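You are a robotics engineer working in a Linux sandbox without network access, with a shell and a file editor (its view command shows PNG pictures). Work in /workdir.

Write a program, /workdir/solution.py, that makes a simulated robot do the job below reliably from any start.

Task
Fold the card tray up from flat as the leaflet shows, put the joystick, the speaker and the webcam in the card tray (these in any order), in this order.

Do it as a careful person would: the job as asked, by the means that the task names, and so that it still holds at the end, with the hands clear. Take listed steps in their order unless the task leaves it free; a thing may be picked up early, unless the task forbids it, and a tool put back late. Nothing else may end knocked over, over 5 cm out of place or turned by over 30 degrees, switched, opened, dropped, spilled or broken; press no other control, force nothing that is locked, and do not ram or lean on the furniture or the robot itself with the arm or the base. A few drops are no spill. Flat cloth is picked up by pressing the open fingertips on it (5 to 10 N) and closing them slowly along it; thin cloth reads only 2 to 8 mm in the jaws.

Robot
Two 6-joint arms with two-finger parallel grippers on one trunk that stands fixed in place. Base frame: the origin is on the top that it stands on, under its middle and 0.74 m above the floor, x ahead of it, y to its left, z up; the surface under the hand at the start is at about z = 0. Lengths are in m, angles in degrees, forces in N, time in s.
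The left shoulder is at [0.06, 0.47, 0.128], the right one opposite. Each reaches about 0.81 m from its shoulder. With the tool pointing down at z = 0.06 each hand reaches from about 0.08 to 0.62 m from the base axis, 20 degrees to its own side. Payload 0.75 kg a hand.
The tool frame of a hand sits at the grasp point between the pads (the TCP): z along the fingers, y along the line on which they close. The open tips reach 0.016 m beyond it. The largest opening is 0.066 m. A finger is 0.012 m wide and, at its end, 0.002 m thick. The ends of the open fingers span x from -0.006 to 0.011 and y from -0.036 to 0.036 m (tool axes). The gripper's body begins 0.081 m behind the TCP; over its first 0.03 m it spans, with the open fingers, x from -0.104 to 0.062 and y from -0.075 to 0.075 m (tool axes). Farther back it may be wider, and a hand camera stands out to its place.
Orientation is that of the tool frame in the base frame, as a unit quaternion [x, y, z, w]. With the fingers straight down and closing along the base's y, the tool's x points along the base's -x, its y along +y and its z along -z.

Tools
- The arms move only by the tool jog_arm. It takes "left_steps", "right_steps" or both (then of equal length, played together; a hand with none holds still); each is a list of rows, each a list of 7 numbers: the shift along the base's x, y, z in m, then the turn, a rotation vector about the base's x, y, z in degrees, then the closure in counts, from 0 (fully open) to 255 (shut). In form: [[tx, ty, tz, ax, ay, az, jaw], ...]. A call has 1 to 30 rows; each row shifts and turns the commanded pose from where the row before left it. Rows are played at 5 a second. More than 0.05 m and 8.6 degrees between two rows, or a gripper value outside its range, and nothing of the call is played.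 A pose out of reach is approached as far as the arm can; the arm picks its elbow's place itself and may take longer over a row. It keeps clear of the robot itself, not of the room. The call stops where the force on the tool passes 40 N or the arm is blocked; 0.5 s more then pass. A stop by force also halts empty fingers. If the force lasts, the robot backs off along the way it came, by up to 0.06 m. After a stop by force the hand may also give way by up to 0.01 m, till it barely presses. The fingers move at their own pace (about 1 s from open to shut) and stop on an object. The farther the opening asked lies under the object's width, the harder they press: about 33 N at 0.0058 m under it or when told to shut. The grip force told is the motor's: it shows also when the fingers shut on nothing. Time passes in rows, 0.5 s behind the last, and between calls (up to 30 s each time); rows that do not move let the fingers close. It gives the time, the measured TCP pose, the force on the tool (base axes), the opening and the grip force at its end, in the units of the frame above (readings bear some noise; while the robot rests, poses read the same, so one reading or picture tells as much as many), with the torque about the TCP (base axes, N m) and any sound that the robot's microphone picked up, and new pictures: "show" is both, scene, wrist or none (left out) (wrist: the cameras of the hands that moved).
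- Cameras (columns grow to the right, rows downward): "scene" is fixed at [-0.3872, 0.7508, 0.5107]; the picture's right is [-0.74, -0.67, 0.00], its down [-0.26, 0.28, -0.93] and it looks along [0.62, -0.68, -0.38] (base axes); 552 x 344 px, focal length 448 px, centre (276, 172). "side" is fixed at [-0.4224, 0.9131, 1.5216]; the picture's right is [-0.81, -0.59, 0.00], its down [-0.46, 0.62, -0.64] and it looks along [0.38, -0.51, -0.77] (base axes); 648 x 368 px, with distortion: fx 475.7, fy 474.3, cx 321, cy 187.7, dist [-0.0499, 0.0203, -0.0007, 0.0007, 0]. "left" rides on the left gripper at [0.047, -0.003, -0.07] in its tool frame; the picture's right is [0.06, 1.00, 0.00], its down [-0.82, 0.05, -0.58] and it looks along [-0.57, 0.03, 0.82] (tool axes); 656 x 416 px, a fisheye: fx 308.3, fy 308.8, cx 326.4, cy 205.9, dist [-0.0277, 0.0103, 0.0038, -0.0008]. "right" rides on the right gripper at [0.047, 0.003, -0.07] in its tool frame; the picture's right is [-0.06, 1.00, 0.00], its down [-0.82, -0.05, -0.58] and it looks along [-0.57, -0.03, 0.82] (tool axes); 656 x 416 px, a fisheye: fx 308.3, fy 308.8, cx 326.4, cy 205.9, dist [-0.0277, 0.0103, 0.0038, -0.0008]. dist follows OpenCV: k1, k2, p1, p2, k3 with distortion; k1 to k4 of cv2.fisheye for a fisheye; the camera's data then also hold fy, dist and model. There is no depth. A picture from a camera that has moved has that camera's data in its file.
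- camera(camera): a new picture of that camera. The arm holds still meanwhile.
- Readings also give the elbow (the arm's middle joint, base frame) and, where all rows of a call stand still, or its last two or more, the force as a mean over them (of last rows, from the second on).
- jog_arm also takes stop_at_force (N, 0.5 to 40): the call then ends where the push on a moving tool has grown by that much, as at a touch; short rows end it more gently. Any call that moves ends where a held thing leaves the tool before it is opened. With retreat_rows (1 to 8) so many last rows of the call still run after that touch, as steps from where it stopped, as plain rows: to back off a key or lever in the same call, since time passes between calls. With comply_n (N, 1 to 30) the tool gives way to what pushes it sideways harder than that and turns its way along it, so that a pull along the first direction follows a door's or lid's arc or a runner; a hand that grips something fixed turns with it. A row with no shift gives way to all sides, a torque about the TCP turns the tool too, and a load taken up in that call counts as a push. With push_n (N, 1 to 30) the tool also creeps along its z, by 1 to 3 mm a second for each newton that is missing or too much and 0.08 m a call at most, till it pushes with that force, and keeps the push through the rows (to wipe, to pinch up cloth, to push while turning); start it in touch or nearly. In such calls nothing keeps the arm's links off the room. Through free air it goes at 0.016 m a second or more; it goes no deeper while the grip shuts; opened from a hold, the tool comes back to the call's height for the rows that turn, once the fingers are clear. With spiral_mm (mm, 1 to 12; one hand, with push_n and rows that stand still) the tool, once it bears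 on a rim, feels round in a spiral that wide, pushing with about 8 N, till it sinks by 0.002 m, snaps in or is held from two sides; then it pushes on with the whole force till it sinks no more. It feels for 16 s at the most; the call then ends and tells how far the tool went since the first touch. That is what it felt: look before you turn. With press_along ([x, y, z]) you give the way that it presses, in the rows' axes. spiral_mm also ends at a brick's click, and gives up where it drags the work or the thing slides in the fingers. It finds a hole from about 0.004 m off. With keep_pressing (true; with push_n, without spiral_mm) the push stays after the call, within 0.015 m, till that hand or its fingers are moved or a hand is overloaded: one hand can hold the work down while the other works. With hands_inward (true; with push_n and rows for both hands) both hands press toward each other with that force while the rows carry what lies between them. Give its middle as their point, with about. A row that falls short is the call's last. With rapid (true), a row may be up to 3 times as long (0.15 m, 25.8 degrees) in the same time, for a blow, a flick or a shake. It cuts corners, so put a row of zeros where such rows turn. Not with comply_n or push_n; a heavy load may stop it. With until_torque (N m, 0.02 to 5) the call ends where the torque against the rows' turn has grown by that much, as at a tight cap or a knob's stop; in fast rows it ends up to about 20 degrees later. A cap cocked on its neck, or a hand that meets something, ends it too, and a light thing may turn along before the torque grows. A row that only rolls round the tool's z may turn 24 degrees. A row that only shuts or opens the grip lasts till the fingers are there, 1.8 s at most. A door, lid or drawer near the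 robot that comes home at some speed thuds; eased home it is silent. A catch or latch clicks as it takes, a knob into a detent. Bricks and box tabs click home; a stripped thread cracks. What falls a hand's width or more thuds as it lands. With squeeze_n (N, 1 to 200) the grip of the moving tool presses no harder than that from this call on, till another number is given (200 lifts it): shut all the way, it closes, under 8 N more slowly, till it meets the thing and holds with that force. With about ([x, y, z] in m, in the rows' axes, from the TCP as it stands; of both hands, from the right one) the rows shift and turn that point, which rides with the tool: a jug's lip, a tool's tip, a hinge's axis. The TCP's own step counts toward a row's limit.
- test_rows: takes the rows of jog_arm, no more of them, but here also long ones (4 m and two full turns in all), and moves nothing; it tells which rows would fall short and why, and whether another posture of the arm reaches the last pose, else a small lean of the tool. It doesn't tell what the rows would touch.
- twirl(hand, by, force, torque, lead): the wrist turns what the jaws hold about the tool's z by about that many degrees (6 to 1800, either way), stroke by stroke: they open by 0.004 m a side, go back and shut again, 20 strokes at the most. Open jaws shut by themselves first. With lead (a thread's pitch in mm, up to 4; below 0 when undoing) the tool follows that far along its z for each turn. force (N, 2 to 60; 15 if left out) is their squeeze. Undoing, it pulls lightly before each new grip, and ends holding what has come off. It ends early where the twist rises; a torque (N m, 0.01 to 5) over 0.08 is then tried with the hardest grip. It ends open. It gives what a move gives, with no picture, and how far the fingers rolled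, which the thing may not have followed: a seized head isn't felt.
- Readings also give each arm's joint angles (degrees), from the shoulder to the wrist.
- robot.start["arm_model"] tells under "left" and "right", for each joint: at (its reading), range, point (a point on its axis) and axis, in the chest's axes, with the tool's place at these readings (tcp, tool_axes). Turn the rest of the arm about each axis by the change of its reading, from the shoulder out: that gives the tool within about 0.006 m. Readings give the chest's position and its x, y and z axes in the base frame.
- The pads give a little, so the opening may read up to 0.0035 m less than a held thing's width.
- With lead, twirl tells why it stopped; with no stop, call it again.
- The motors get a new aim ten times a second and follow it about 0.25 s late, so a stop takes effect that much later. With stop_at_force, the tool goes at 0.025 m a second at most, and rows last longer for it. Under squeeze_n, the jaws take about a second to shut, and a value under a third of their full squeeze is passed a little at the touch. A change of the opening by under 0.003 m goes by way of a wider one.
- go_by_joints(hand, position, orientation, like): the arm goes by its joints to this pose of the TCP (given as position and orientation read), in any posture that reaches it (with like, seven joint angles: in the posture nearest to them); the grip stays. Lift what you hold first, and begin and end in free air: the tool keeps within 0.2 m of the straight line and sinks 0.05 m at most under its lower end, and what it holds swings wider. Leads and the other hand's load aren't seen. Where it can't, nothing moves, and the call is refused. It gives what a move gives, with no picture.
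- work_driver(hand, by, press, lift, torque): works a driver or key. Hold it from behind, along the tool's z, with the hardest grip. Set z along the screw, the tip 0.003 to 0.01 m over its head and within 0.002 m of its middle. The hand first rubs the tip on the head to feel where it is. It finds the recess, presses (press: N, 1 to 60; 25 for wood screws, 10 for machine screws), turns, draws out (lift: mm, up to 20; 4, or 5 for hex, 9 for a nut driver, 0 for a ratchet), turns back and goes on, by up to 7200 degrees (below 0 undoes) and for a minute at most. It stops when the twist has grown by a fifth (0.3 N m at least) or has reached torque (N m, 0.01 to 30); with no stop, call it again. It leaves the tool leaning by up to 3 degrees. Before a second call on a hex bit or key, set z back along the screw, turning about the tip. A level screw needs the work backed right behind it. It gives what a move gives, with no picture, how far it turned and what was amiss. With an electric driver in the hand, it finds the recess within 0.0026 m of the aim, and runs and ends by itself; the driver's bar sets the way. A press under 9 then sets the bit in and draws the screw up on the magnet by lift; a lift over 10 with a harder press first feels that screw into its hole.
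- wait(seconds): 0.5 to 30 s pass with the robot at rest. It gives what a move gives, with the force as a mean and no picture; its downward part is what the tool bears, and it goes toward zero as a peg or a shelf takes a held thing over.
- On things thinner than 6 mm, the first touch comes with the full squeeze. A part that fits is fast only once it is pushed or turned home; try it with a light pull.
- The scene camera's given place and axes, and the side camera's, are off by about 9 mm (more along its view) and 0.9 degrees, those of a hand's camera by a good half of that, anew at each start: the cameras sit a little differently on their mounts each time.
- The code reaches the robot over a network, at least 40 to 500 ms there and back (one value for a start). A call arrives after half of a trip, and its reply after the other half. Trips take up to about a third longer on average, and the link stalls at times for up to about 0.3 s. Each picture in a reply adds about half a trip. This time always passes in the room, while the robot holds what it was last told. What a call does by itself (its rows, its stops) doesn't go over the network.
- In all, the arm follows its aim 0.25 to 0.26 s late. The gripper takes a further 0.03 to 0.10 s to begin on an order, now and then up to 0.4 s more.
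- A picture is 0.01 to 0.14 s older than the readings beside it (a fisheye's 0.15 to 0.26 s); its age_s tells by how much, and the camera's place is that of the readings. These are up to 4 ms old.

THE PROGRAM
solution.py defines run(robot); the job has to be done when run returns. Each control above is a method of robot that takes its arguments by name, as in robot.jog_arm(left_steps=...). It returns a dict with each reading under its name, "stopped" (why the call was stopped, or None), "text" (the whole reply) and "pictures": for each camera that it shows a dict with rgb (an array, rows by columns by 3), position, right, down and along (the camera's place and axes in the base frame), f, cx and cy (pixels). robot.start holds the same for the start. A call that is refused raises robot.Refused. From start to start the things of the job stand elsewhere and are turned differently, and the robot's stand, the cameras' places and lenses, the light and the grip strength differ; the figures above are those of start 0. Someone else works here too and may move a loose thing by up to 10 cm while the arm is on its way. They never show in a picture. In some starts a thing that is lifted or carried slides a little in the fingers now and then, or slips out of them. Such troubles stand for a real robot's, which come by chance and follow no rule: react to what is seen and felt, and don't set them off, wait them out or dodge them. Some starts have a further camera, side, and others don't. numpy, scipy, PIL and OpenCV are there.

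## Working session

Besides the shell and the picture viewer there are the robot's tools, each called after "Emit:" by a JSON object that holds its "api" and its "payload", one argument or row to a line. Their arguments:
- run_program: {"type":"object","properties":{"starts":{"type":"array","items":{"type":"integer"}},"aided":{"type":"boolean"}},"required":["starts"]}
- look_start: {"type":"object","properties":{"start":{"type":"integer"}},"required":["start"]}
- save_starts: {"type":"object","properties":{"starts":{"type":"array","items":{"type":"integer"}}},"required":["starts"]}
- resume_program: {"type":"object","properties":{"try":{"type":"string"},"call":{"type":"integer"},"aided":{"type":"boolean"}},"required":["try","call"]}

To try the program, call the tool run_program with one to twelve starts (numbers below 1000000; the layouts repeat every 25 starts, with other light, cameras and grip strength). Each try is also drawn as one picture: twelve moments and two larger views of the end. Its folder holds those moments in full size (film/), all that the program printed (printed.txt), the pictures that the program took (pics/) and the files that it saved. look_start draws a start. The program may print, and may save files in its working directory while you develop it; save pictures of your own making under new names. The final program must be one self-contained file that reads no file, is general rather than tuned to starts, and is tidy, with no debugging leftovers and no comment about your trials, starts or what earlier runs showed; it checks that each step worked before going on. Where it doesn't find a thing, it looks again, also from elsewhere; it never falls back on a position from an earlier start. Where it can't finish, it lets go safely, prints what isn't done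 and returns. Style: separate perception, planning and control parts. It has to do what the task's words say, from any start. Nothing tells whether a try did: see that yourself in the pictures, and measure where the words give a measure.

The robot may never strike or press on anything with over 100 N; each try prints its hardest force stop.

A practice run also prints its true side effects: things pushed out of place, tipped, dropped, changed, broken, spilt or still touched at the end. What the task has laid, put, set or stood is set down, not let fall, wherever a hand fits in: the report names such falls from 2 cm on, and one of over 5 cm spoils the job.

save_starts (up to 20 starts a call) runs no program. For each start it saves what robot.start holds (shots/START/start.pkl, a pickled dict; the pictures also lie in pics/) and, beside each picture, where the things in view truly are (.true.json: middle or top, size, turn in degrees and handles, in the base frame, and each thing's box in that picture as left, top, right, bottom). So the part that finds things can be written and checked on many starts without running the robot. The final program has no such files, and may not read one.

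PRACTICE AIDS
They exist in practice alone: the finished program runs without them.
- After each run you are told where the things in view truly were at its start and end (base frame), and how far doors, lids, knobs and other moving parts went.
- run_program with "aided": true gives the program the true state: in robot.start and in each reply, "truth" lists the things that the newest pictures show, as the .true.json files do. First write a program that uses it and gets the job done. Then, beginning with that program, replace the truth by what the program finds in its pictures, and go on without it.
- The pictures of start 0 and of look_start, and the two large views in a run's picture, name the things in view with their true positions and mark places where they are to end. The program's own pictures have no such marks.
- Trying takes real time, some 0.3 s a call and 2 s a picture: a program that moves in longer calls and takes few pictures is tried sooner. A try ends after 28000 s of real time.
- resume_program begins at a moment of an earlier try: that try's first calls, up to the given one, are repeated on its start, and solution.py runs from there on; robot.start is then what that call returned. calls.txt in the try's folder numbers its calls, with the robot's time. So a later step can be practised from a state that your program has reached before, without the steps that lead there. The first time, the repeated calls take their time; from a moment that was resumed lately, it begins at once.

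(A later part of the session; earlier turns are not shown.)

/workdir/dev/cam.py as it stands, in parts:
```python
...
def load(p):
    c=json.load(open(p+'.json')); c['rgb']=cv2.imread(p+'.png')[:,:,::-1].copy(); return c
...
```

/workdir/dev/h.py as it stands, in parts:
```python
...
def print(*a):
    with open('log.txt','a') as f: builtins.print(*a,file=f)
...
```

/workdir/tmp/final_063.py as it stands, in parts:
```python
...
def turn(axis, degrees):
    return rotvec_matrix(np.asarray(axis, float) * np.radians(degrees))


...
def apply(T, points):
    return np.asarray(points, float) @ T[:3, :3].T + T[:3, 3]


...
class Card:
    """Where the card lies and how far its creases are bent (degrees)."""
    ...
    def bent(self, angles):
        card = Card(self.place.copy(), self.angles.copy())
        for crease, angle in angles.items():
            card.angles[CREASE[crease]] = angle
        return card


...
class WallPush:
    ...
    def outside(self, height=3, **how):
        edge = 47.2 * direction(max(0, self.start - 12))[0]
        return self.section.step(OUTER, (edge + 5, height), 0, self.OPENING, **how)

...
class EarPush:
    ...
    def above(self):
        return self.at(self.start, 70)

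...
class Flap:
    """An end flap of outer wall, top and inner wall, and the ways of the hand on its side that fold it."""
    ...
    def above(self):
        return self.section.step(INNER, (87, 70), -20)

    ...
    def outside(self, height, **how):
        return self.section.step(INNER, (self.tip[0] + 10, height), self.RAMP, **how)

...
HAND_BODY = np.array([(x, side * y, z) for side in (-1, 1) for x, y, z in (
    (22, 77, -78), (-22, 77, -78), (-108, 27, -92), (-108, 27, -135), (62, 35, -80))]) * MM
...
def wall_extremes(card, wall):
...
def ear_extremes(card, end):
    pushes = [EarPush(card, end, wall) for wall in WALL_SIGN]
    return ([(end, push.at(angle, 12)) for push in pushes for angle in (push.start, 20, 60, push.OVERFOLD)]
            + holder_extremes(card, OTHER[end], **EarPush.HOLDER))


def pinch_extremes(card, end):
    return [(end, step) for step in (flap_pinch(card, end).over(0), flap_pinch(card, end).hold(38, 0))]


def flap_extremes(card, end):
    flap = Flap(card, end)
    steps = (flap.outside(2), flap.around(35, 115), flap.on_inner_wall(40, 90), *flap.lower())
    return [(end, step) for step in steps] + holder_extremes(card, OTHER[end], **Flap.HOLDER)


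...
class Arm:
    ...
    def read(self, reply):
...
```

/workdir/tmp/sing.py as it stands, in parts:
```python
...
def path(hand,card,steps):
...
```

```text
truly, parts that move: card tray right back ear turns from 90 (shut) to 0 (open) degrees: 0 at the start, -12.3 to 148 on the way, 89.6 at the end; card tray back wall turns from 90 (shut) to 0 (open) degrees: 0 at the start, 0 to 143.5 on the way, 88.8 at the end; card tray right outer wall turns from 90 (shut) to 0 (open) degrees: 0 at the start, -0.2 to 90.5 on the way, 89.4 at the end; card tray right wall top turns from 90 (shut) to 0 (open) degrees: 0 at the start, 0 to 99.6 on the way, 88.2 at the end; card tray right inner wall turns from 90 (shut) to 0 (open) degrees: 0 at the start, 0 to 108.6 on the way, 91 at the end; card tray right front ear turns from 90 (shut) to 0 (open) degrees: 0 at the start, -17.5 to 146.3 on the way, 89.5 at the end; card tray left back ear turns from 90 (shut) to 0 (open) degrees: 0 at the start, -12.3 to 145.9 on the way, 89.6 at the end; card tray front wall turns from 90 (shut) to 0 (open) degrees: 0 at the start, 0 to 145.2 on the way, 86.6 at the end

start 270023: the program ran to its end; ended at 822 s after 254 calls; force stops 1, the hardest at 46 N; side effects: none; picture: runs/063_start270023/film.png
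truly, at the start (base frame, m): card tray middle [0.138, 0.02, 0.001], turned -93.0 degrees; joystick middle [0.285, -0.293, 0.02], turned 121.0 degrees; card tray inside top [0.142, 0.019, 0.002], turned -93.0 degrees; speaker middle [0.23, -0.326, 0.014], turned 121.0 degrees; webcam middle [0.172, -0.361, 0.018], turned 121.0 degrees; purple plug middle [0.536, 0.451, 0.007], turned 90.0 degrees; purple plug middle [0.536, 0.509, 0.007], turned 90.0 degrees; yellow plug middle [0.538, 0.567, 0.007], turned 90.0 degrees; purple lead middle [0.648, 0.48, 0.003]; kit parts tray middle [0.234, -0.324, 0.006], turned 121.0 degrees; wiring chart middle [0.286, 0.77, 0.133], turned 90.0 degrees; yellow lead middle [0.648, 0.596, 0.003]; white lead middle [0.647, 0.712, 0.003]; card tray right inner wall middle [0.129, -0.151, 0.001], turned to 0.0 degrees (shut 90.0, open 0.0); card tray right back ear middle [0.219, -0.107, 0.001], turned to 0.0 degrees (shut 90.0, open 0.0); card tray left back ear middle [0.232, 0.137, 0.001], turned to 0.0 degrees (shut 90.0, open 0.0)
truly, at the end (base frame, m): card tray middle [0.148, 0.01, 0.001], turned -89.0 degrees; joystick middle [0.145, 0.061, 0.018], turned 91.0 degrees; card tray inside top [0.152, 0.011, 0.002], turned -89.0 degrees; speaker middle [0.148, -0.041, 0.012], turned 122.0 degrees; webcam middle [0.148, 0.005, 0.016], turned -179.0 degrees; card tray left wall top middle [0.147, 0.104, 0.048], turned to 88.8 degrees (shut 90.0, open 0.0); card tray left outer wall middle [0.147, 0.107, 0.025], turned to 89.4 degrees (shut 90.0, open 0.0); card tray right wall top middle [0.149, -0.083, 0.048], turned to 90.0 degrees (shut 90.0, open 0.0); card tray left inner wall middle [0.147, 0.101, 0.025], turned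 to 90.4 degrees (shut 90.0, open 0.0); card tray left back ear middle [0.184, 0.105, 0.024], turned to 89.6 degrees (shut 90.0, open 0.0); card tray left front ear middle [0.109, 0.104, 0.024], turned to 89.6 degrees (shut 90.0, open 0.0); kit parts tray middle [0.232, -0.323, 0.006], turned 121.0 degrees; card tray right outer wall middle [0.149, -0.086, 0.025], turned to 89.4 degrees (shut 90.0, open 0.0); card tray right inner wall middle [0.149, -0.08, 0.025], turned to 89.1 degrees (shut 90.0, open 0.0); card tray right back ear middle [0.187, -0.083, 0.024], turned to 89.6 degrees (shut 90.0, open 0.0); card tray right front ear middle [0.112, -0.084, 0.024], turned to 89.6 degrees (shut 90.0, open 0.0)
truly, parts that move: card tray right inner wall turns from 90 (shut) to 0 (open) degrees: 0 at the start, 0 to 109.9 on the way, 89.1 at the end; card tray right back ear turns from 90 (shut) to 0 (open) degrees: 0 at the start, -21.8 to 148.7 on the way, 89.6 at the end; card tray left back ear turns from 90 (shut) to 0 (open) degrees: 0 at the start, -21.8 to 148.6 on the way, 89.6 at the end; card tray left inner wall turns from 90 (shut) to 0 (open) degrees: 0 at the start, 0 to 105.3 on the way, 90.4 at the end; card tray left wall top turns from 90 (shut) to 0 (open) degrees: 0 at the start, 0 to 100.6 on the way, 88.8 at the end; card tray left outer wall turns from 90 (shut) to 0 (open) degrees: 0 at the start, -0.2 to 90.5 on the way, 89.4 at the end; card tray right wall top turns from 90 (shut) to 0 (open) degrees: 0 at the start, -0.1 to 100.7 on the way, 90 at the end; card tray left front ear turns from 90 (shut) to 0 (open) degrees: 0 at the start, -27.7 to 146.1 on the way, 89.6 at the end
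raise_wall back: stopped in row 2 (right hand): the force on the tool passed its limit at 46 N (the readings are from after the stop); the commanded pose is now the measured one
stand_flap left: left hand out of reach, approached as far as the arm can: row 3 (row 3: the arm would meet the robot's body; short by 0.011 m and 0.0 degrees)
stand_flap left: left hand out of reach, approached as far as the arm can: row 4 (row 4: the arm would meet the robot's body; short by 0.01 m and 0.0 degrees)

start 59918: the program ran to its end; ended at 707 s after 267 calls; force stops 0; side effects: none; picture: runs/063_start59918/film.png
truly, at the start (base frame, m): card tray middle [0.134, 0.098, 0.001], turned -91.0 degrees; joystick middle [0.136, -0.319, 0.02], turned 2.0 degrees; card tray inside top [0.138, 0.098, 0.002], turned -91.0 degrees; speaker middle [0.134, -0.255, 0.014], turned 2.0 degrees; webcam middle [0.132, -0.187, 0.018], turned 2.0 degrees; purple plug middle [0.536, 0.501, 0.007], turned 90.0 degrees; purple plug middle [0.536, 0.559, 0.007], turned 90.0 degrees; yellow plug middle [0.538, 0.617, 0.007], turned 90.0 degrees; kit parts tray middle [0.134, -0.259, 0.006], turned 2.0 degrees; yellow plug middle [0.538, 0.675, 0.007], turned 90.0 degrees; purple lead middle [0.648, 0.53, 0.003]; white plug middle [0.536, 0.733, 0.007], turned 90.0 degrees; card tray left back ear middle [0.225, 0.218, 0.001], turned to 0.0 degrees (shut 90.0, open 0.0); yellow lead middle [0.648, 0.646, 0.003]; wiring chart middle [0.286, 0.82, 0.133], turned 90.0 degrees; folding leaflet middle [0.387, 0.001, 0.133], turned -88.0 degrees
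truly, at the end (base frame, m): card tray middle [0.156, 0.01, 0.001], turned -90.0 degrees; joystick middle [0.152, -0.042, 0.018], turned -3.0 degrees; card tray inside top [0.16, 0.01, 0.002], turned -90.0 degrees; speaker middle [0.152, 0.01, 0.012], turned 2.0 degrees; webcam middle [0.156, 0.061, 0.016], turned 1.0 degrees; kit parts tray middle [0.134, -0.259, 0.006], turned 2.0 degrees; card tray left wall top middle [0.157, 0.104, 0.048], turned to 88.8 degrees (shut 90.0, open 0.0); card tray right wall top middle [0.155, -0.083, 0.048], turned to 92.6 degrees (shut 90.0, open 0.0); card tray left outer wall middle [0.157, 0.106, 0.025], turned to 89.4 degrees (shut 90.0, open 0.0); card tray left inner wall middle [0.157, 0.101, 0.025], turned to 90.3 degrees (shut 90.0, open 0.0); card tray left front ear middle [0.118, 0.104, 0.025], turned to 89.5 degrees (shut 90.0, open 0.0); card tray left back ear middle [0.194, 0.104, 0.024], turned to 89.6 degrees (shut 90.0, open 0.0); card tray right outer wall middle [0.155, -0.086, 0.025], turned to 89.4 degrees (shut 90.0, open 0.0); card tray right inner wall middle [0.155, -0.081, 0.025], turned to 86.5 degrees (shut 90.0, open 0.0); card tray right front ear middle [0.116, -0.083, 0.025], turned to 89.5 degrees (shut 90.0, open 0.0); card tray right back ear middle [0.193, -0.084, 0.024], turned to 89.6 degrees (shut 90.0, open 0.0)
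truly, parts that move: card tray left back ear turns from 90 (shut) to 0 (open) degrees: 0 at the start, -15.1 to 145.3 on the way, 89.6 at the end; card tray left wall top turns from 90 (shut) to 0 (open) degrees: 0 at the start, 0 to 100.3 on the way, 88.8 at the end; card tray left outer wall turns from 90 (shut) to 0 (open) degrees: 0 at the start, -0.2 to 90.5 on the way, 89.4 at the end; card tray left inner wall turns from 90 (shut) to 0 (open) degrees: 0 at the start, 0 to 106.4 on the way, 90.3 at the end; card tray left front ear turns from 90 (shut) to 0 (open) degrees: 0 at the start, -16.8 to 143.9 on the way, 89.5 at the end; card tray back wall turns from 90 (shut) to 0 (open) degrees: 0 at the start, 0 to 144.9 on the way, 88.5 at the end; card tray right inner wall turns from 90 (shut) to 0 (open) degrees: 0 at the start, 0 to 106.6 on the way, 86.5 at the end; card tray front wall turns from 90 (shut) to 0 (open) degrees: 0 at the start, 0 to 145 on the way, 85.9 at the end
stand_flap left: left hand out of reach, approached as far as the arm can: row 4 (row 4: the arm would meet the robot's body; short by 0.007 m and 0.0 degrees)
stand_flap left: left hand out of reach, approached as far as the arm can: row 4 (row 4: the arm would meet the robot's body; short by 0.008 m and 0.0 degrees)
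stand_flap left: left hand out of reach, approached as far as the arm can: row 5 (row 5: the arm would meet the robot's body; short by 0.003 m and 0.0 degrees)

start 712311: the program ran to its end; ended at 677 s after 244 calls; force stops 0; side effects: none; picture: runs/063_start712311/film.png
truly, at the start (base frame, m): card tray middle [0.161, 0.107, 0.001], turned -93.0 degrees; joystick middle [0.04, -0.258, 0.02], turned -54.0 degrees; card tray inside top [0.165, 0.107, 0.002], turned -93.0 degrees; speaker middle [0.092, -0.22, 0.014], turned -54.0 degrees; webcam middle [0.147, -0.18, 0.018], turned -54.0 degrees; purple plug middle [0.536, 0.501, 0.007], turned 90.0 degrees; purple plug middle [0.536, 0.559, 0.007], turned 90.0 degrees; purple lead middle [0.648, 0.53, 0.003]; card tray left back ear middle [0.256, 0.224, 0.001], turned to 0.0 degrees (shut 90.0, open 0.0); white plug middle [0.536, 0.733, 0.007], turned 90.0 degrees; card tray left inner wall middle [0.171, 0.277, 0.001], turned to 0.0 degrees (shut 90.0, open 0.0); kit parts tray middle [0.088, -0.223, 0.006], turned -54.0 degrees; wiring chart middle [0.286, 0.82, 0.133], turned 90.0 degrees; yellow lead middle [0.648, 0.646, 0.003]; folding leaflet middle [0.387, 0.1, 0.133], turned -100.0 degrees; card tray left wall top middle [0.17, 0.252, 0.001], turned to 0.0 degrees (shut 90.0, open 0.0)
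truly, at the end (base frame, m): card tray middle [0.176, 0.011, 0.001], turned -90.0 degrees; joystick middle [0.173, 0.013, 0.018], turned -90.0 degrees; card tray inside top [0.18, 0.011, 0.002], turned -90.0 degrees; speaker middle [0.176, -0.041, 0.012], turned -54.0 degrees; webcam middle [0.175, 0.06, 0.016], turned -90.0 degrees; card tray left wall top middle [0.176, 0.105, 0.048], turned to 87.7 degrees (shut 90.0, open 0.0); kit parts tray middle [0.088, -0.223, 0.006], turned -54.0 degrees; card tray right wall top middle [0.177, -0.083, 0.048], turned to 88.8 degrees (shut 90.0, open 0.0); card tray left outer wall middle [0.176, 0.107, 0.025], turned to 89.4 degrees (shut 90.0, open 0.0); card tray left front ear middle [0.138, 0.104, 0.024], turned to 89.5 degrees (shut 90.0, open 0.0); card tray left inner wall middle [0.176, 0.102, 0.025], turned to 91.4 degrees (shut 90.0, open 0.0); card tray left back ear middle [0.213, 0.105, 0.024], turned to 89.6 degrees (shut 90.0, open 0.0); card tray right outer wall middle [0.177, -0.085, 0.025], turned to 89.4 degrees (shut 90.0, open 0.0); card tray right front ear middle [0.139, -0.083, 0.024], turned to 89.5 degrees (shut 90.0, open 0.0); card tray right inner wall middle [0.177, -0.08, 0.025], turned to 90.4 degrees (shut 90.0, open 0.0); card tray right back ear middle [0.214, -0.082, 0.024], turned to 89.6 degrees (shut 90.0, open 0.0)
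truly, parts that move: card tray left back ear turns from 90 (shut) to 0 (open) degrees: 0 at the start, -12.8 to 144 on the way, 89.6 at the end; card tray left inner wall turns from 90 (shut) to 0 (open) degrees: 0 at the start, 0 to 106.7 on the way, 91.4 at the end; card tray left wall top turns from 90 (shut) to 0 (open) degrees: 0 at the start, 0 to 93.9 on the way, 87.7 at the end; card tray left outer wall turns from 90 (shut) to 0 (open) degrees: 0 at the start, -0.3 to 90.3 on the way, 89.4 at the end; card tray left front ear turns from 90 (shut) to 0 (open) degrees: 0 at the start, -14.5 to 143.2 on the way, 89.5 at the end; card tray front wall turns from 90 (shut) to 0 (open) degrees: 0 at the start, 0 to 144.6 on the way, 87.3 at the end; card tray back wall turns from 90 (shut) to 0 (open) degrees: 0 at the start, 0 to 143.7 on the way, 88.4 at the end; card tray right inner wall turns from 90 (shut) to 0 (open) degrees: 0 at the start, 0 to 106.7 on the way, 90.4 at the end

start 150005: the program ran to its end; ended at 652 s after 224 calls; force stops 0; side effects: none; picture: runs/063_start150005/film.png
truly, at the start (base frame, m): card tray middle [0.165, 0.062, 0.001], turned -90.0 degrees; joystick middle [0.184, -0.221, 0.02], turned 136.0 degrees; card tray inside top [0.169, 0.062, 0.002], turned -90.0 degrees; speaker middle [0.139, -0.267, 0.014], turned 136.0 degrees; webcam middle [0.092, -0.316, 0.018], turned 136.0 degrees; purple plug middle [0.536, 0.501, 0.007], turned 90.0 degrees; purple plug middle [0.536, 0.559, 0.007], turned 90.0 degrees; purple lead middle [0.648, 0.53, 0.003]; yellow lead middle [0.648, 0.646, 0.003]; card tray left back ear middle [0.253, 0.184, 0.001], turned to 0.0 degrees (shut 90.0, open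 0.0); wiring chart middle [0.286, 0.82, 0.133], turned 90.0 degrees; card tray left inner wall middle [0.165, 0.233, 0.001], turned to 0.0 degrees (shut 90.0, open 0.0); kit parts tray middle [0.142, -0.264, 0.006], turned 136.0 degrees; white plug middle [0.536, 0.791, 0.007], turned 90.0 degrees; folding leaflet middle [0.425, 0.086, 0.133], turned -97.0 degrees; card tray left wall top middle [0.165, 0.207, 0.001], turned to 0.0 degrees (shut 90.0, open 0.0)
truly, at the end (base frame, m): card tray middle [0.178, 0.009, 0.001], turned -89.0 degrees; joystick middle [0.178, 0.059, 0.018], turned 91.0 degrees; card tray inside top [0.182, 0.009, 0.002], turned -89.0 degrees; speaker middle [0.179, -0.046, 0.012], turned 136.0 degrees; webcam middle [0.177, 0.004, 0.016], turned -179.0 degrees; kit parts tray middle [0.142, -0.264, 0.006], turned 136.0 degrees; card tray left wall top middle [0.177, 0.102, 0.048], turned to 88.8 degrees (shut 90.0, open 0.0); card tray right wall top middle [0.179, -0.085, 0.048], turned to 89.3 degrees (shut 90.0, open 0.0); card tray left outer wall middle [0.177, 0.105, 0.025], turned to 89.4 degrees (shut 90.0, open 0.0); card tray left front ear middle [0.138, 0.102, 0.025], turned to 89.5 degrees (shut 90.0, open 0.0); card tray left inner wall middle [0.177, 0.099, 0.025], turned to 90.3 degrees (shut 90.0, open 0.0); card tray left back ear middle [0.214, 0.103, 0.024], turned to 89.6 degrees (shut 90.0, open 0.0); card tray right outer wall middle [0.179, -0.088, 0.025], turned to 89.4 degrees (shut 90.0, open 0.0); card tray right front ear middle [0.141, -0.086, 0.025], turned to 89.5 degrees (shut 90.0, open 0.0); card tray right inner wall middle [0.179, -0.082, 0.025], turned to 89.8 degrees (shut 90.0, open 0.0); card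 tray right back ear middle [0.217, -0.085, 0.024], turned to 89.6 degrees (shut 90.0, open 0.0)
truly, parts that move: card tray left back ear turns from 90 (shut) to 0 (open) degrees: 0 at the start, -12.6 to 145.5 on the way, 89.6 at the end; card tray left inner wall turns from 90 (shut) to 0 (open) degrees: 0 at the start, 0 to 105.5 on the way, 90.3 at the end; card tray left wall top turns from 90 (shut) to 0 (open) degrees: 0 at the start, 0 to 100.5 on the way, 88.8 at the end; card tray left outer wall turns from 90 (shut) to 0 (open) degrees: 0 at the start, -0.2 to 90.3 on the way, 89.4 at the end; card tray left front ear turns from 90 (shut) to 0 (open) degrees: 0 at the start, -17.1 to 143.7 on the way, 89.5 at the end; card tray right inner wall turns from 90 (shut) to 0 (open) degrees: 0 at the start, 0 to 106.6 on the way, 89.8 at the end; card tray right wall top turns from 90 (shut) to 0 (open) degrees: 0 at the start, 0 to 99.7 on the way, 89.3 at the end; card tray right outer wall turns from 90 (shut) to 0 (open) degrees: 0 at the start, -0.2 to 89.7 on the way, 89.4 at the end

start 333310: the program ran to its end; ended at 693 s after 227 calls; force stops 0; side effects: none; picture: runs/063_start333310/film.png
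truly, at the start (base frame, m): card tray middle [0.143, 0.034, 0.001], turned -90.0 degrees; joystick middle [0.042, -0.25, 0.02], turned -110.0 degrees; card tray inside top [0.147, 0.034, 0.002], turned -90.0 degrees; speaker middle [0.102, -0.273, 0.014], turned -110.0 degrees; webcam middle [0.166, -0.296, 0.018], turned -110.0 degrees; purple plug middle [0.536, 0.501, 0.007], turned 90.0 degrees; purple plug middle [0.536, 0.559, 0.007], turned 90.0 degrees; yellow plug middle [0.538, 0.675, 0.007], turned 90.0 degrees; purple lead middle [0.648, 0.53, 0.003]; white plug middle [0.536, 0.733, 0.007], turned 90.0 degrees; wiring chart middle [0.286, 0.82, 0.133], turned 90.0 degrees; yellow lead middle [0.648, 0.646, 0.003]; folding leaflet middle [0.376, 0.095, 0.133], turned -80.0 degrees; kit parts tray middle [0.098, -0.271, 0.006], turned -110.0 degrees; white plug middle [0.536, 0.791, 0.007], turned 90.0 degrees
truly, at the end (base frame, m): card tray middle [0.165, 0.01, 0.001], turned -89.0 degrees; joystick middle [0.166, 0.06, 0.018], turned -89.0 degrees; card tray inside top [0.169, 0.01, 0.002], turned -89.0 degrees; speaker middle [0.166, -0.043, 0.012], turned -110.0 degrees; webcam middle [0.163, 0.004, 0.016], turned -88.0 degrees; card tray left wall top middle [0.164, 0.104, 0.048], turned to 87.7 degrees (shut 90.0, open 0.0); kit parts tray middle [0.098, -0.271, 0.006], turned -110.0 degrees; card tray right wall top middle [0.167, -0.084, 0.048], turned to 90.5 degrees (shut 90.0, open 0.0); card tray left outer wall middle [0.164, 0.106, 0.025], turned to 89.4 degrees (shut 90.0, open 0.0); card tray left inner wall middle [0.164, 0.101, 0.025], turned to 91.4 degrees (shut 90.0, open 0.0); card tray left front ear middle [0.126,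 0.103, 0.025], turned to 89.5 degrees (shut 90.0, open 0.0); card tray left back ear middle [0.201, 0.104, 0.024], turned to 89.6 degrees (shut 90.0, open 0.0); card tray right outer wall middle [0.167, -0.086, 0.025], turned to 89.4 degrees (shut 90.0, open 0.0); card tray right inner wall middle [0.167, -0.081, 0.025], turned to 88.6 degrees (shut 90.0, open 0.0); card tray right front ear middle [0.129, -0.084, 0.025], turned to 89.5 degrees (shut 90.0, open 0.0); card tray right back ear middle [0.204, -0.083, 0.024], turned to 89.6 degrees (shut 90.0, open 0.0)
truly, parts that move: card tray left inner wall turns from 90 (shut) to 0 (open) degrees: 0 at the start, -0.4 to 106.7 on the way, 91.4 at the end; card tray left wall top turns from 90 (shut) to 0 (open) degrees: 0 at the start, 0 to 97.3 on the way, 87.7 at the end; card tray left outer wall turns from 90 (shut) to 0 (open) degrees: 0 at the start, -0.2 to 90.5 on the way, 89.4 at the end; card tray right inner wall turns from 90 (shut) to 0 (open) degrees: 0 at the start, 0 to 106.6 on the way, 88.6 at the end; card tray left back ear turns from 90 (shut) to 0 (open) degrees: 0 at the start, -20.6 to 146 on the way, 89.6 at the end; card tray left front ear turns from 90 (shut) to 0 (open) degrees: 0 at the start, -24.2 to 147.1 on the way, 89.5 at the end; card tray right wall top turns from 90 (shut) to 0 (open) degrees: 0 at the start, 0 to 98.9 on the way, 90.5 at the end; card tray right outer wall turns from 90 (shut) to 0 (open) degrees: 0 at the start, -0.2 to 90 on the way, 89.4 at the end

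start 920003: the program ran to its end; ended at 673 s after 240 calls; force stops 0; side effects: none; picture: runs/063_start920003/film.png
truly, at the start (base frame, m): card tray middle [0.13, 0.1, 0.001], turned -90.0 degrees; joystick middle [0.032, -0.176, 0.02], turned -177.0 degrees; card tray inside top [0.134, 0.1, 0.002], turned -90.0 degrees; speaker middle [0.035, -0.24, 0.014], turned -177.0 degrees; webcam middle [0.038, -0.308, 0.018], turned -177.0 degrees; purple plug middle [0.536, 0.501, 0.007], turned 90.0 degrees; purple plug middle [0.536, 0.559, 0.007], turned 90.0 degrees; yellow plug middle [0.538, 0.675, 0.007], turned 90.0 degrees; purple lead middle [0.648, 0.53, 0.003]; card tray left back ear middle [0.218, 0.222, 0.001], turned to 0.0 degrees (shut 90.0, open 0.0); yellow lead middle [0.648, 0.646, 0.003]; wiring chart middle [0.286, 0.82, 0.133], turned 90.0 degrees; card tray left inner wall middle [0.13, 0.271, 0.001], turned to 0.0 degrees (shut 90.0, open 0.0); card tray left outer wall middle [0.13, 0.219, 0.001], turned to 0.0 degrees (shut 90.0, open 0.0); white lead middle [0.647, 0.762, 0.003]; folding leaflet middle [0.374, 0.042, 0.133], turned -106.0 degrees
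truly, at the end (base frame, m): card tray middle [0.15, 0.012, 0.001], turned -90.0 degrees; joystick middle [0.151, 0.062, 0.018], turned 175.0 degrees; card tray inside top [0.154, 0.012, 0.002], turned -90.0 degrees; speaker middle [0.151, 0.014, 0.012], turned -173.0 degrees; webcam middle [0.148, -0.039, 0.016], turned 175.0 degrees; card tray left wall top middle [0.151, 0.106, 0.048], turned to 89.8 degrees (shut 90.0, open 0.0); card tray right wall top middle [0.15, -0.082, 0.048], turned to 88.3 degrees (shut 90.0, open 0.0); card tray left outer wall middle [0.151, 0.108, 0.025], turned to 89.4 degrees (shut 90.0, open 0.0); card tray left inner wall middle [0.151, 0.103, 0.025], turned to 89.4 degrees (shut 90.0, open 0.0); card tray left back ear middle [0.188, 0.105, 0.024], turned to 89.6 degrees (shut 90.0, open 0.0); card tray left front ear middle [0.112, 0.106, 0.025], turned to 89.5 degrees (shut 90.0, open 0.0); card tray right outer wall middle [0.15, -0.084, 0.025], turned to 89.4 degrees (shut 90.0, open 0.0); kit parts tray middle [0.035, -0.236, 0.006], turned -177.0 degrees; card tray right inner wall middle [0.15, -0.079, 0.025], turned to 90.8 degrees (shut 90.0, open 0.0); card tray right back ear middle [0.187, -0.082, 0.024], turned to 89.6 degrees (shut 90.0, open 0.0); card tray right front ear middle [0.111, -0.081, 0.025], turned to 89.5 degrees (shut 90.0, open 0.0)
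truly, parts that move: card tray left back ear turns from 90 (shut) to 0 (open) degrees: 0 at the start, -16.6 to 147 on the way, 89.6 at the end; card tray left inner wall turns from 90 (shut) to 0 (open) degrees: 0 at the start, -0.1 to 106.1 on the way, 89.4 at the end; card tray left outer wall turns from 90 (shut) to 0 (open) degrees: 0 at the start, -0.2 to 90.6 on the way, 89.4 at the end; card tray left front ear turns from 90 (shut) to 0 (open) degrees: 0 at the start, -19.4 to 145.6 on the way, 89.5 at the end; card tray back wall turns from 90 (shut) to 0 (open) degrees: 0 at the start, 0 to 145.1 on the way, 88.8 at the end; card tray right inner wall turns from 90 (shut) to 0 (open) degrees: 0 at the start, 0 to 106.5 on the way, 90.8 at the end; card tray front wall turns from 90 (shut) to 0 (open) degrees: 0 at the start, 0 to 145.8 on the way, 85.9 at the end; card tray right wall top turns from 90 (shut) to 0 (open) degrees: 0 at the start, 0 to 96 on the way, 88.3 at the end

start 44401: the program ran to its end; ended at 677 s after 241 calls; force stops 0; side effects: none; picture: runs/063_start44401/film.png
truly, at the start (base frame, m): card tray middle [0.155, 0.028, 0.001], turned -76.0 degrees; joystick middle [0.313, -0.294, 0.02], turned 64.0 degrees; card tray inside top [0.159, 0.029, 0.002], turned -76.0 degrees; speaker middle [0.255, -0.266, 0.014], turned 64.0 degrees; webcam middle [0.194, -0.236, 0.018], turned 64.0 degrees; purple plug middle [0.536, 0.501, 0.007], turned 90.0 degrees; kit parts tray middle [0.259, -0.268, 0.006], turned 64.0 degrees; purple plug middle [0.536, 0.559, 0.007], turned 90.0 degrees; yellow plug middle [0.538, 0.617, 0.007], turned 90.0 degrees; yellow plug middle [0.538, 0.675, 0.007], turned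 90.0 degrees; purple lead middle [0.648, 0.53, 0.003]; card tray right inner wall middle [0.195, -0.137, 0.001], turned to 0.0 degrees (shut 90.0, open 0.0); white plug middle [0.536, 0.733, 0.007], turned 90.0 degrees; card tray right wall top middle [0.189, -0.113, 0.001], turned to 0.0 degrees (shut 90.0, open 0.0); yellow lead middle [0.648, 0.646, 0.003]; wiring chart middle [0.286, 0.82, 0.133], turned 90.0 degrees
truly, at the end (base frame, m): card tray middle [0.181, 0.008, 0.001], turned -89.0 degrees; joystick middle [0.182, 0.059, 0.018], turned 93.0 degrees; card tray inside top [0.185, 0.009, 0.002], turned -89.0 degrees; speaker middle [0.181, -0.043, 0.012], turned 64.0 degrees; webcam middle [0.18, 0.003, 0.016], turned 94.0 degrees; card tray left wall top middle [0.179, 0.102, 0.048], turned to 87.5 degrees (shut 90.0, open 0.0); card tray right wall top middle [0.183, -0.085, 0.048], turned to 90.3 degrees (shut 90.0, open 0.0); card tray left outer wall middle [0.179, 0.105, 0.025], turned to 89.4 degrees (shut 90.0, open 0.0); card tray left front ear middle [0.141, 0.101, 0.025], turned to 89.5 degrees (shut 90.0, open 0.0); kit parts tray middle [0.259, -0.268, 0.006], turned 64.0 degrees; card tray left inner wall middle [0.18, 0.099, 0.025], turned to 91.6 degrees (shut 90.0, open 0.0); card tray right outer wall middle [0.183, -0.088, 0.025], turned to 89.4 degrees (shut 90.0, open 0.0); card tray right front ear middle [0.145, -0.086, 0.025], turned to 89.5 degrees (shut 90.0, open 0.0); card tray left back ear middle [0.217, 0.103, 0.024], turned to 89.6 degrees (shut 90.0, open 0.0); card tray right inner wall middle [0.183, -0.082, 0.025], turned to 88.8 degrees (shut 90.0, open 0.0); card tray right back ear middle [0.221, -0.084, 0.024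], turned to 89.6 degrees (shut 90.0, open 0.0)
truly, parts that move: card tray right inner wall turns from 90 (shut) to 0 (open) degrees: 0 at the start, 0 to 106.3 on the way, 88.8 at the end; card tray right wall top turns from 90 (shut) to 0 (open) degrees: 0 at the start, -0.1 to 99.5 on the way, 90.3 at the end; card tray left inner wall turns from 90 (shut) to 0 (open) degrees: 0 at the start, 0 to 107.3 on the way, 91.6 at the end; card tray left wall top turns from 90 (shut) to 0 (open) degrees: 0 at the start, 0 to 100.8 on the way, 87.5 at the end; card tray left back ear turns from 90 (shut) to 0 (open) degrees: 0 at the start, -11.9 to 143.8 on the way, 89.6 at the end; card tray left outer wall turns from 90 (shut) to 0 (open) degrees: 0 at the start, -0.2 to 90.5 on the way, 89.4 at the end; card tray right front ear turns from 90 (shut) to 0 (open) degrees: 0 at the start, -17.8 to 146.4 on the way, 89.5 at the end; card tray right outer wall turns from 90 (shut) to 0 (open) degrees: 0 at the start, -0.2 to 90 on the way, 89.4 at the end

start 605513: the program ran to its end; ended at 668 s after 222 calls; force stops 0; side effects: none; picture: runs/063_start605513/film.png
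truly, at the start (base frame, m): card tray middle [0.154, 0.087, 0.001], turned -89.0 degrees; joystick middle [0.205, -0.248, 0.02], turned -83.0 degrees; card tray inside top [0.158, 0.087, 0.002], turned -89.0 degrees; speaker middle [0.269, -0.239, 0.014], turned -83.0 degrees; webcam middle [0.336, -0.231, 0.018], turned -83.0 degrees; folding leaflet middle [0.377, 0.101, 0.133], turned -88.0 degrees; card tray right back ear middle [0.244, -0.034, 0.001], turned to 0.0 degrees (shut 90.0, open 0.0); card tray back wall middle [0.244, 0.088, 0.001], turned to 0.0 degrees (shut 90.0, open 0.0); card tray right outer wall middle [0.156, -0.032, 0.001], turned to 0.0 degrees (shut 90.0, open 0.0); card tray right wall top middle [0.156, -0.058, 0.001], turned to 0.0 degrees (shut 90.0, open 0.0); card tray right inner wall middle [0.156, -0.084, 0.001], turned to 0.0 degrees (shut 90.0, open 0.0); card tray left back ear middle [0.24, 0.211, 0.001], turned to 0.0 degrees (shut 90.0, open 0.0); card tray right front ear middle [0.068, -0.037, 0.001], turned to 0.0 degrees (shut 90.0, open 0.0); card tray front wall middle [0.064, 0.086, 0.001], turned to 0.0 degrees (shut 90.0, open 0.0); kit parts tray middle [0.265, -0.24, 0.006], turned -83.0 degrees; card tray left outer wall middle [0.152, 0.206, 0.001], turned to 0.0 degrees (shut 90.0, open 0.0)
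truly, at the end (base frame, m): card tray middle [0.161, 0.009, 0.001], turned -91.0 degrees; joystick middle [0.161, 0.006, 0.018], turned -91.0 degrees; card tray inside top [0.165, 0.009, 0.002], turned -91.0 degrees; speaker middle [0.159, -0.044, 0.012], turned -68.0 degrees; webcam middle [0.16, 0.057, 0.016], turned -85.0 degrees; card tray left wall top middle [0.162, 0.103, 0.048], turned to 88.7 degrees (shut 90.0, open 0.0); card tray right wall top middle [0.16, -0.085, 0.048], turned to 89.5 degrees (shut 90.0, open 0.0); card tray left outer wall middle [0.162, 0.105, 0.025], turned to 89.4 degrees (shut 90.0, open 0.0); card tray left inner wall middle [0.162, 0.1, 0.025], turned to 90.4 degrees (shut 90.0, open 0.0); kit parts tray middle [0.265, -0.24, 0.006], turned -83.0 degrees; card tray left front ear middle [0.124, 0.103, 0.025], turned to 89.5 degrees (shut 90.0, open 0.0); card tray left back ear middle [0.2, 0.102, 0.024], turned to 89.6 degrees (shut 90.0, open 0.0); card tray right outer wall middle [0.16, -0.087, 0.025], turned to 89.4 degrees (shut 90.0, open 0.0); card tray right inner wall middle [0.16, -0.082, 0.025], turned to 89.7 degrees (shut 90.0, open 0.0); card tray right front ear middle [0.122, -0.084, 0.025], turned to 89.5 degrees (shut 90.0, open 0.0); card tray right back ear middle [0.198, -0.085, 0.024], turned to 89.6 degrees (shut 90.0, open 0.0)
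truly, parts that move: card tray right back ear turns from 90 (shut) to 0 (open) degrees: 0 at the start, -14.7 to 148.8 on the way, 89.6 at the end; card tray back wall turns from 90 (shut) to 0 (open) degrees: 0 at the start, 0 to 144.7 on the way, 89 at the end; card tray right outer wall turns from 90 (shut) to 0 (open) degrees: 0 at the start, -0.2 to 90.5 on the way, 89.4 at the end; card tray right wall top turns from 90 (shut) to 0 (open) degrees: 0 at the start, 0 to 99.4 on the way, 89.5 at the end; card tray right inner wall turns from 90 (shut) to 0 (open) degrees: 0 at the start, -0.2 to 106.2 on the way, 89.7 at the end; card tray left back ear turns from 90 (shut) to 0 (open) degrees: 0 at the start, -14.7 to 147.5 on the way, 89.6 at the end; card tray right front ear turns from 90 (shut) to 0 (open) degrees: 0 at the start, -20.2 to 145.4 on the way, 89.5 at the end; card tray front wall turns from 90 (shut) to 0 (open) degrees: 0 at the start, 0 to 146.1 on the way, 85.9 at the end

start 180022: the program ran to its end; ended at 678 s after 233 calls; force stops 0; side effects: none; picture: runs/063_start180022/film.png
truly, at the start (base frame, m): card tray middle [0.149, 0.066, 0.001], turned -90.0 degrees; joystick middle [0.215, -0.236, 0.02], turned -115.0 degrees; card tray inside top [0.153, 0.066, 0.002], turned -90.0 degrees; speaker middle [0.273, -0.263, 0.014], turned -115.0 degrees; webcam middle [0.335, -0.291, 0.018], turned -115.0 degrees; purple plug middle [0.536, 0.501, 0.007], turned 90.0 degrees; purple plug middle [0.536, 0.559, 0.007], turned 90.0 degrees; yellow plug middle [0.538, 0.617, 0.007], turned 90.0 degrees; yellow plug middle [0.538, 0.675, 0.007], turned 90.0 degrees; purple lead middle [0.648, 0.53, 0.003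]; kit parts tray middle [0.27, -0.261, 0.006], turned -115.0 degrees; white plug middle [0.536, 0.733, 0.007], turned 90.0 degrees; folding leaflet middle [0.367, 0.124, 0.133], turned -88.0 degrees; yellow lead middle [0.648, 0.646, 0.003]; card tray left back ear middle [0.237, 0.188, 0.001], turned to 0.0 degrees (shut 90.0, open 0.0); wiring chart middle [0.286, 0.82, 0.133], turned 90.0 degrees
truly, at the end (base frame, m): card tray middle [0.137, 0.007, 0.001], turned -91.0 degrees; joystick middle [0.132, -0.047, 0.018], turned -92.0 degrees; card tray inside top [0.141, 0.007, 0.002], turned -91.0 degrees; speaker middle [0.134, 0.005, 0.012], turned -115.0 degrees; webcam middle [0.134, 0.058, 0.016], turned -91.0 degrees; card tray left wall top middle [0.138, 0.101, 0.048], turned to 89.5 degrees (shut 90.0, open 0.0); card tray right wall top middle [0.136, -0.087, 0.048], turned to 88.3 degrees (shut 90.0, open 0.0); card tray left outer wall middle [0.138, 0.103, 0.025], turned to 89.4 degrees (shut 90.0, open 0.0); card tray left back ear middle [0.175, 0.1, 0.024], turned to 89.6 degrees (shut 90.0, open 0.0); card tray left inner wall middle [0.138, 0.098, 0.025], turned to 89.6 degrees (shut 90.0, open 0.0); card tray left front ear middle [0.099, 0.101, 0.025], turned to 89.5 degrees (shut 90.0, open 0.0); kit parts tray middle [0.27, -0.261, 0.006], turned -115.0 degrees; card tray right outer wall middle [0.136, -0.089, 0.025], turned to 89.4 degrees (shut 90.0, open 0.0); card tray right back ear middle [0.173, -0.087, 0.024], turned to 89.6 degrees (shut 90.0, open 0.0); card tray right inner wall middle [0.136, -0.084, 0.025], turned to 90.8 degrees (shut 90.0, open 0.0); card tray right front ear middle [0.097, -0.086, 0.025], turned to 89.5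 degrees (shut 90.0, open 0.0)
truly, parts that move: card tray left back ear turns from 90 (shut) to 0 (open) degrees: 0 at the start, -16.4 to 145.7 on the way, 89.6 at the end; card tray left inner wall turns from 90 (shut) to 0 (open) degrees: 0 at the start, 0 to 106 on the way, 89.6 at the end; card tray left wall top turns from 90 (shut) to 0 (open) degrees: 0 at the start, 0 to 99.7 on the way, 89.5 at the end; card tray left outer wall turns from 90 (shut) to 0 (open) degrees: 0 at the start, -0.2 to 90.5 on the way, 89.4 at the end; card tray left front ear turns from 90 (shut) to 0 (open) degrees: 0 at the start, -24.3 to 143.4 on the way, 89.5 at the end; card tray right inner wall turns from 90 (shut) to 0 (open) degrees: 0 at the start, 0 to 106.4 on the way, 90.8 at the end; card tray right wall top turns from 90 (shut) to 0 (open) degrees: 0 at the start, -0.1 to 100.4 on the way, 88.3 at the end; card tray right outer wall turns from 90 (shut) to 0 (open) degrees: 0 at the start, -0.2 to 90.5 on the way, 89.4 at the end
```

```bash
cd /workdir; for d in runs/063_start59918 runs/063_start270023; do python3 - $d <<'E'
import sys
L=[l.split() for l in open(sys.argv[1]+'/calls.txt')]
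g=[i for i,l in enumerate(L) if l[3]=='go_by_joints' and i>150]
a,b=g[0]-16,g[-1]+14
print(L[a][0],' '.join(('%s:'%l[0] if int(l[0])%5==0 else '')+'%s%.1f'%({'jog_arm':'','go_by_joints':'G','wait':'W','camera':'C'}.get(l[3],'?'),float(l[1])-float(p[1])) for p,l in zip(L[a-1:b],L[a:b])))
E
done; python3 - <<'E'
import pickle,numpy as np
for s in (0,2,3,10,18,22,23):
    st=pickle.load(open(f'/workdir/shots/{s}/start.pkl','rb')); print(s,np.round(np.array(st['arm_model']['left']['point'][1])+st['chest position'],3),end=' ')
E
```

```text
154 1.5 155:3.8 3.5 2.3 3.0 3.1 160:1.6 1.1 3.0 4.2 3.3 165:1.4 1.9 0.8 2.2 0.9 170:G0.8 G0.8 4.4 4.6 3.4 175:1.4 2.0 0.7 2.2 0.8 180:G0.8 G0.9 4.3 4.5 3.5 185:1.6 2.2 0.7 2.4 1.0 190:G0.8 G0.8 4.4 4.5 3.5 195:6.7 1.1 W2.6 1.9 4.4 200:4.5 2.2 1.0 2.0 4.2
145 145:2.0 2.2 2.6 3.0 2.6 150:2.0 4.2 4.0 2.9 5.4 155:4.1 1.6 2.4 1.2 2.6 160:1.2 G1.4 G1.3 4.7 5.4 165:4.1 2.0 2.4 1.4 2.6 170:1.2 G1.3 G1.3 4.8 3.6 175:4.0 1.6 1.6 3.4 5.1 180:4.1 7.0 1.4 W3.0 2.3 185:4.8
0 [0.06  0.47  0.128] 2 [0.06  0.47  0.128] 3 [0.06  0.47  0.128] 10 [0.06  0.47  0.128] 18 [0.06  0.47  0.128] 22 [0.06  0.47  0.128] 23 [0.06  0.47  0.128] 
```

```bash
cd /workdir && cat > tmp/k1.py <<'E'
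import glob,json,sys,numpy as np
sys.path.insert(0,'/workdir/tmp')
from final_063 import *
sh=np.array([0.06,0.47,0.128])
for d in sorted(glob.glob('runs/06[013]_*')):
    bad=open(d+'/printed.txt').read().count("robot's body"); out=[]
    for f in sorted(glob.glob(d+'/pics/*_left.json')):
        j=json.load(open(f)); j=j.get('camera',j) if isinstance(j.get('camera'),dict) else j
        r=np.array(j['right'])
        if abs(r[2]+np.sin(np.radians(20)))<0.08 and r[1]>0.85 and 0.12<j['position'][2]<0.18:
            T=Flap(Card(np.zeros(3)),'left').above().pose; cam=apply(T,(0.047,-0.003,-0.07)); r0=T[:3,:3]@(0.06,1,0)
            yaw=np.arctan2(r[1],r[0])-np.arctan2(r0[1],r0[0]); p=np.array(j['position'])-turn(Z,np.degrees(yaw))@cam
            card=Card(np.r_[p[:2],yaw]).bent({'left inner':14}); s=Flap(card,'left').outside(2)
            body=apply(s.pose,HAND_BODY)-sh; k=np.linalg.norm(body[:,:2],axis=1).argmin(); w=apply(s.pose,-Z*0.2)-sh
            out.append('(%.0f %.0f y%.0f) b%s r%.0f w%.0f'%(*p[:2]*1e3,np.degrees(yaw),(body[k,:2]*1e3).round().astype(int),np.linalg.norm(body[k,:2])*1e3,np.linalg.norm(w[:2])*1e3))
    if out and (bad or int(out[0].split(' r')[1].split()[0])<135): print(d[9:],bad,*out)
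E
python3 tmp/k1.py
```

```text
start301 0 (205 128 y0) b[ 84 -65] r106 w151 (206 93 y0) b[ 86 -99] r131 w165
start302 0 (194 99 y0) b[ 73 -93] r118 w151 (192 52 y1) b[ 111 -104] r152 w176
start303 0 (152 93 y-7) b[ 67 -94] r116 w152 (147 78 y-8) b[  65 -109] r127 w159
start308 0 (188 123 y-3) b[ 85 -66] r108 w155
start310 0 (155 74 y-3) b[ 92 -82] r123 w147 (151 54 y-3) b[  91 -101] r136 w159
start313 0 (173 90 y1) b[ 89 -66] r111 w135
start317 0 (202 94 y3) b[  69 -102] r123 w148
start322 0 (143 54 y1) b[  61 -102] r119 w140
start323 1 (127 66 y-1) b[ 55 -90] r105 w127 (125 57 y-2) b[ 56 -99] r113 w134 (126 17 y-2) b[  57 -139] r150 w169
start324 0 (149 96 y-6) b[ 59 -91] r109 w143 (148 80 y-6) b[  57 -108] r122 w151
start11206 0 (194 108 y-2) b[ 86 -82] r119 w160 (189 85 y-3) b[  86 -104] r135 w170
start123466 0 (182 99 y-2) b[ 71 -92] r116 w150
start250459 0 (194 116 y-4) b[ 95 -73] r120 w167 (192 94 y-4) b[ 92 -95] r133 w173
start37761 0 (173 100 y-3) b[ 71 -89] r114 w150
start482150 0 (140 58 y-3) b[ 78 -98] r125 w148
start5564 0 (211 95 y7) b[ 92 -66] r113 w137
start640032 0 (184 85 y1) b[ 97 -72] r120 w144
start707718 1 (189 95 y4) b[ 87 -63] r108 w131 (186 85 y4) b[ 88 -73] r114 w137
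start73129 0 (197 127 y-4) b[ 96 -62] r114 w164
start819912 0 (211 118 y1) b[ 86 -75] r114 w155 (213 100 y2) b[ 87 -94] r129 w163
start905580 0 (223 134 y7) b[ 74 -67] r100 w137
start998790 0 (199 110 y-4) b[ 99 -79] r127 w173 (198 75 y-4) b[  98 -114] r150 w186
start150005 0 (221 119 y4) b[ 83 -79] r114 w151
start180022 0 (142 56 y-0) b[  63 -100] r118 w140
start270023 2 (127 70 y-1) b[ 56 -86] r103 w125 (127 61 y-2) b[ 57 -94] r110 w132 (141 55 y-2) b[  75 -100] r126 w148 (141 35 y-2) b[  76 -120] r142 w164
start31420 0 (203 127 y-1) b[ 90 -64] r110 w157
start333310 0 (158 69 y-2) b[ 91 -86] r125 w149 (157 29 y-2) b[  91 -127] r156 w178
start400019 0 (194 124 y2) b[ 68 -70] r97 w136
start44401 0 (209 121 y2) b[ 81 -73] r109 w150
start59918 3 (188 91 y5) b[ 84 -67] r108 w131 (183 83 y5) b[ 79 -75] r109 w132 (179 77 y5) b[ 73 -82] r110 w132 (173 68 y5) b[ 69 -91] r114 w136
start605513 0 (172 93 y0) b[ 91 -63] r111 w135
start712311 0 (181 99 y-2) b[ 71 -91] r116 w150
start866671 0 (171 103 y-4) b[ 73 -86] r112 w151 (172 85 y-4) b[  72 -104] r127 w159
start920003 0 (148 88 y-8) b[ 67 -99] r119 w155
```

```bash
cd /workdir && cat > tmp/k2.py <<'E'
import sys,numpy as np
sys.path.insert(0,'/workdir/tmp')
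from final_063 import *
sh={'left':np.array([0.06,0.47,0.128]),'right':np.array([0.06,-0.47,0.128])}
def show(name,steps):
    o=[]
    for h,s in steps:
        w=(apply(s.pose,-Z*0.2)-sh[h])*1e3
        if np.hypot(*w[:2])<200: o.append('r%.0f z%.0f'%(np.hypot(*w[:2]),w[2]))
    print(name,o)
for p in ((0.173,0.09,0.017),(0.143,0.054,0.017)):
    c=Card(np.array(p)).bent({'left inner':14})
    show('flap',flap_extremes(c,'left')); show('ear',ear_extremes(c,'left')); show('pinch',pinch_extremes(c,'left')); show('wall',wall_extremes(c,'front')+wall_extremes(c,'back'))
E
python3 tmp/k2.py; ls tmp/*.py | xargs grep -l better_place | head; python3 - <<'E'
import json,glob
n=0
for s in range(25):
    for f in glob.glob(f'/workdir/shots/{s}/pics/*.true.json'):
        j=json.load(open(f)); j=j.get('things',j) if isinstance(j,dict) else j
        if any(t['name']=='folding leaflet' for t in j): n+=1; break
print(n)
E
```

```text
flap ['r135 z64', 'r137 z80']
ear ['r158 z74', 'r153 z74', 'r162 z63']
pinch []
wall []
flap ['r139 z64', 'r141 z80']
ear ['r192 z74', 'r181 z74', 'r184 z63']
pinch []
wall []
tmp/all.py
tmp/f_dbg.py
tmp/final_061.py
tmp/final_063.py
tmp/stage.py
tmp/t12.py
20
```

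```bash
cd /workdir && for d in runs/063_start270023 runs/061_start37761 runs/061_start905580; do python3 - $d <<'E'
import sys
L=[l.split() for l in open(sys.argv[1]+'/calls.txt')]
g=[i for i,l in enumerate(L) if l[3]=='go_by_joints' and 5<i<100]
a,b=g[0]-13,g[-1]+6
print(L[a][0],' '.join('%s%.1f'%({'jog_arm':'','go_by_joints':'G','wait':'W','camera':'C'}.get(l[3],'?'),float(l[1])-float(p[1])) for p,l in zip(L[a-1:b],L[a:b])))
E
done; sed -n 1,12p runs/062_start37761/moves.txt | cut -c1-62
```

```text
17 1.9 2.2 3.8 1.7 2.2 1.6 3.1 5.4 1.3 2.2 1.1 2.4 1.3 G1.4 G1.3 3.2 3.1 4.5 5.6 1.5
45 1.4 1.9 3.5 1.4 1.9 1.2 2.7 5.0 0.9 2.1 0.8 1.9 1.1 G0.9 G0.9 2.9 2.6 4.0 5.4 1.1
59 1.4 1.9 3.0 1.5 1.8 1.3 2.6 5.5 0.9 2.3 0.8 1.9 0.9 G1.1 G0.9 2.8 2.6 4.0 5.3 1.0
10 28 l 4 e [-1.  0.  0.] F [ 2. -0. 15.] w49.7 g0 (161 107 1 
15 42 l 2 e [ 0.  1. -0.] F [ 2. -4. 22.] w66.1 g0 (134 112 1 
16 43 l 1 e [0. 1. 0.] F [ 6. -4. 18.] w62.4 g7 (134 112 1 y-2
17 47 l 13 e [ 0.  1. -0.] F [ 6. -5. 21.] w62.5 g6 (134 112 1
18 48 r 2 e [-2.  0.  1.] F [ 2.  4. 16.] w65.9 g0 (134 112 1 
19 50 r 1 e [-0. -1.  1.] F [ 5. 15. 18.] w62.5 g9 (134 112 1 
20 51 r 1 e [-0. -1.  1.] F [ 4. 12. 17.] w62.4 g10 (134 112 1
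21 54 l 3 e [-1. -1. -0.] F [-0. -1. -4.] w65.9 g0 (133 111 1 
22 59 r 14 e [ 1. -3.  1.] F [-2. -7. 31.] w55.6 g10 (135 111 
23 62 r 3 e [ 3. -1.  0.] F [-2. -0. -5.] w64.0 g0 (135 111 1 
25 67 r 1 e [ 4.  0. -0.] F [-4. -8. -0.] w45.0 g0 (135 111 1 
26 71 l 4 e [-1. -1.  2.] F [-1.  1. 29.] w36.3 g1 (135 109 1 
```

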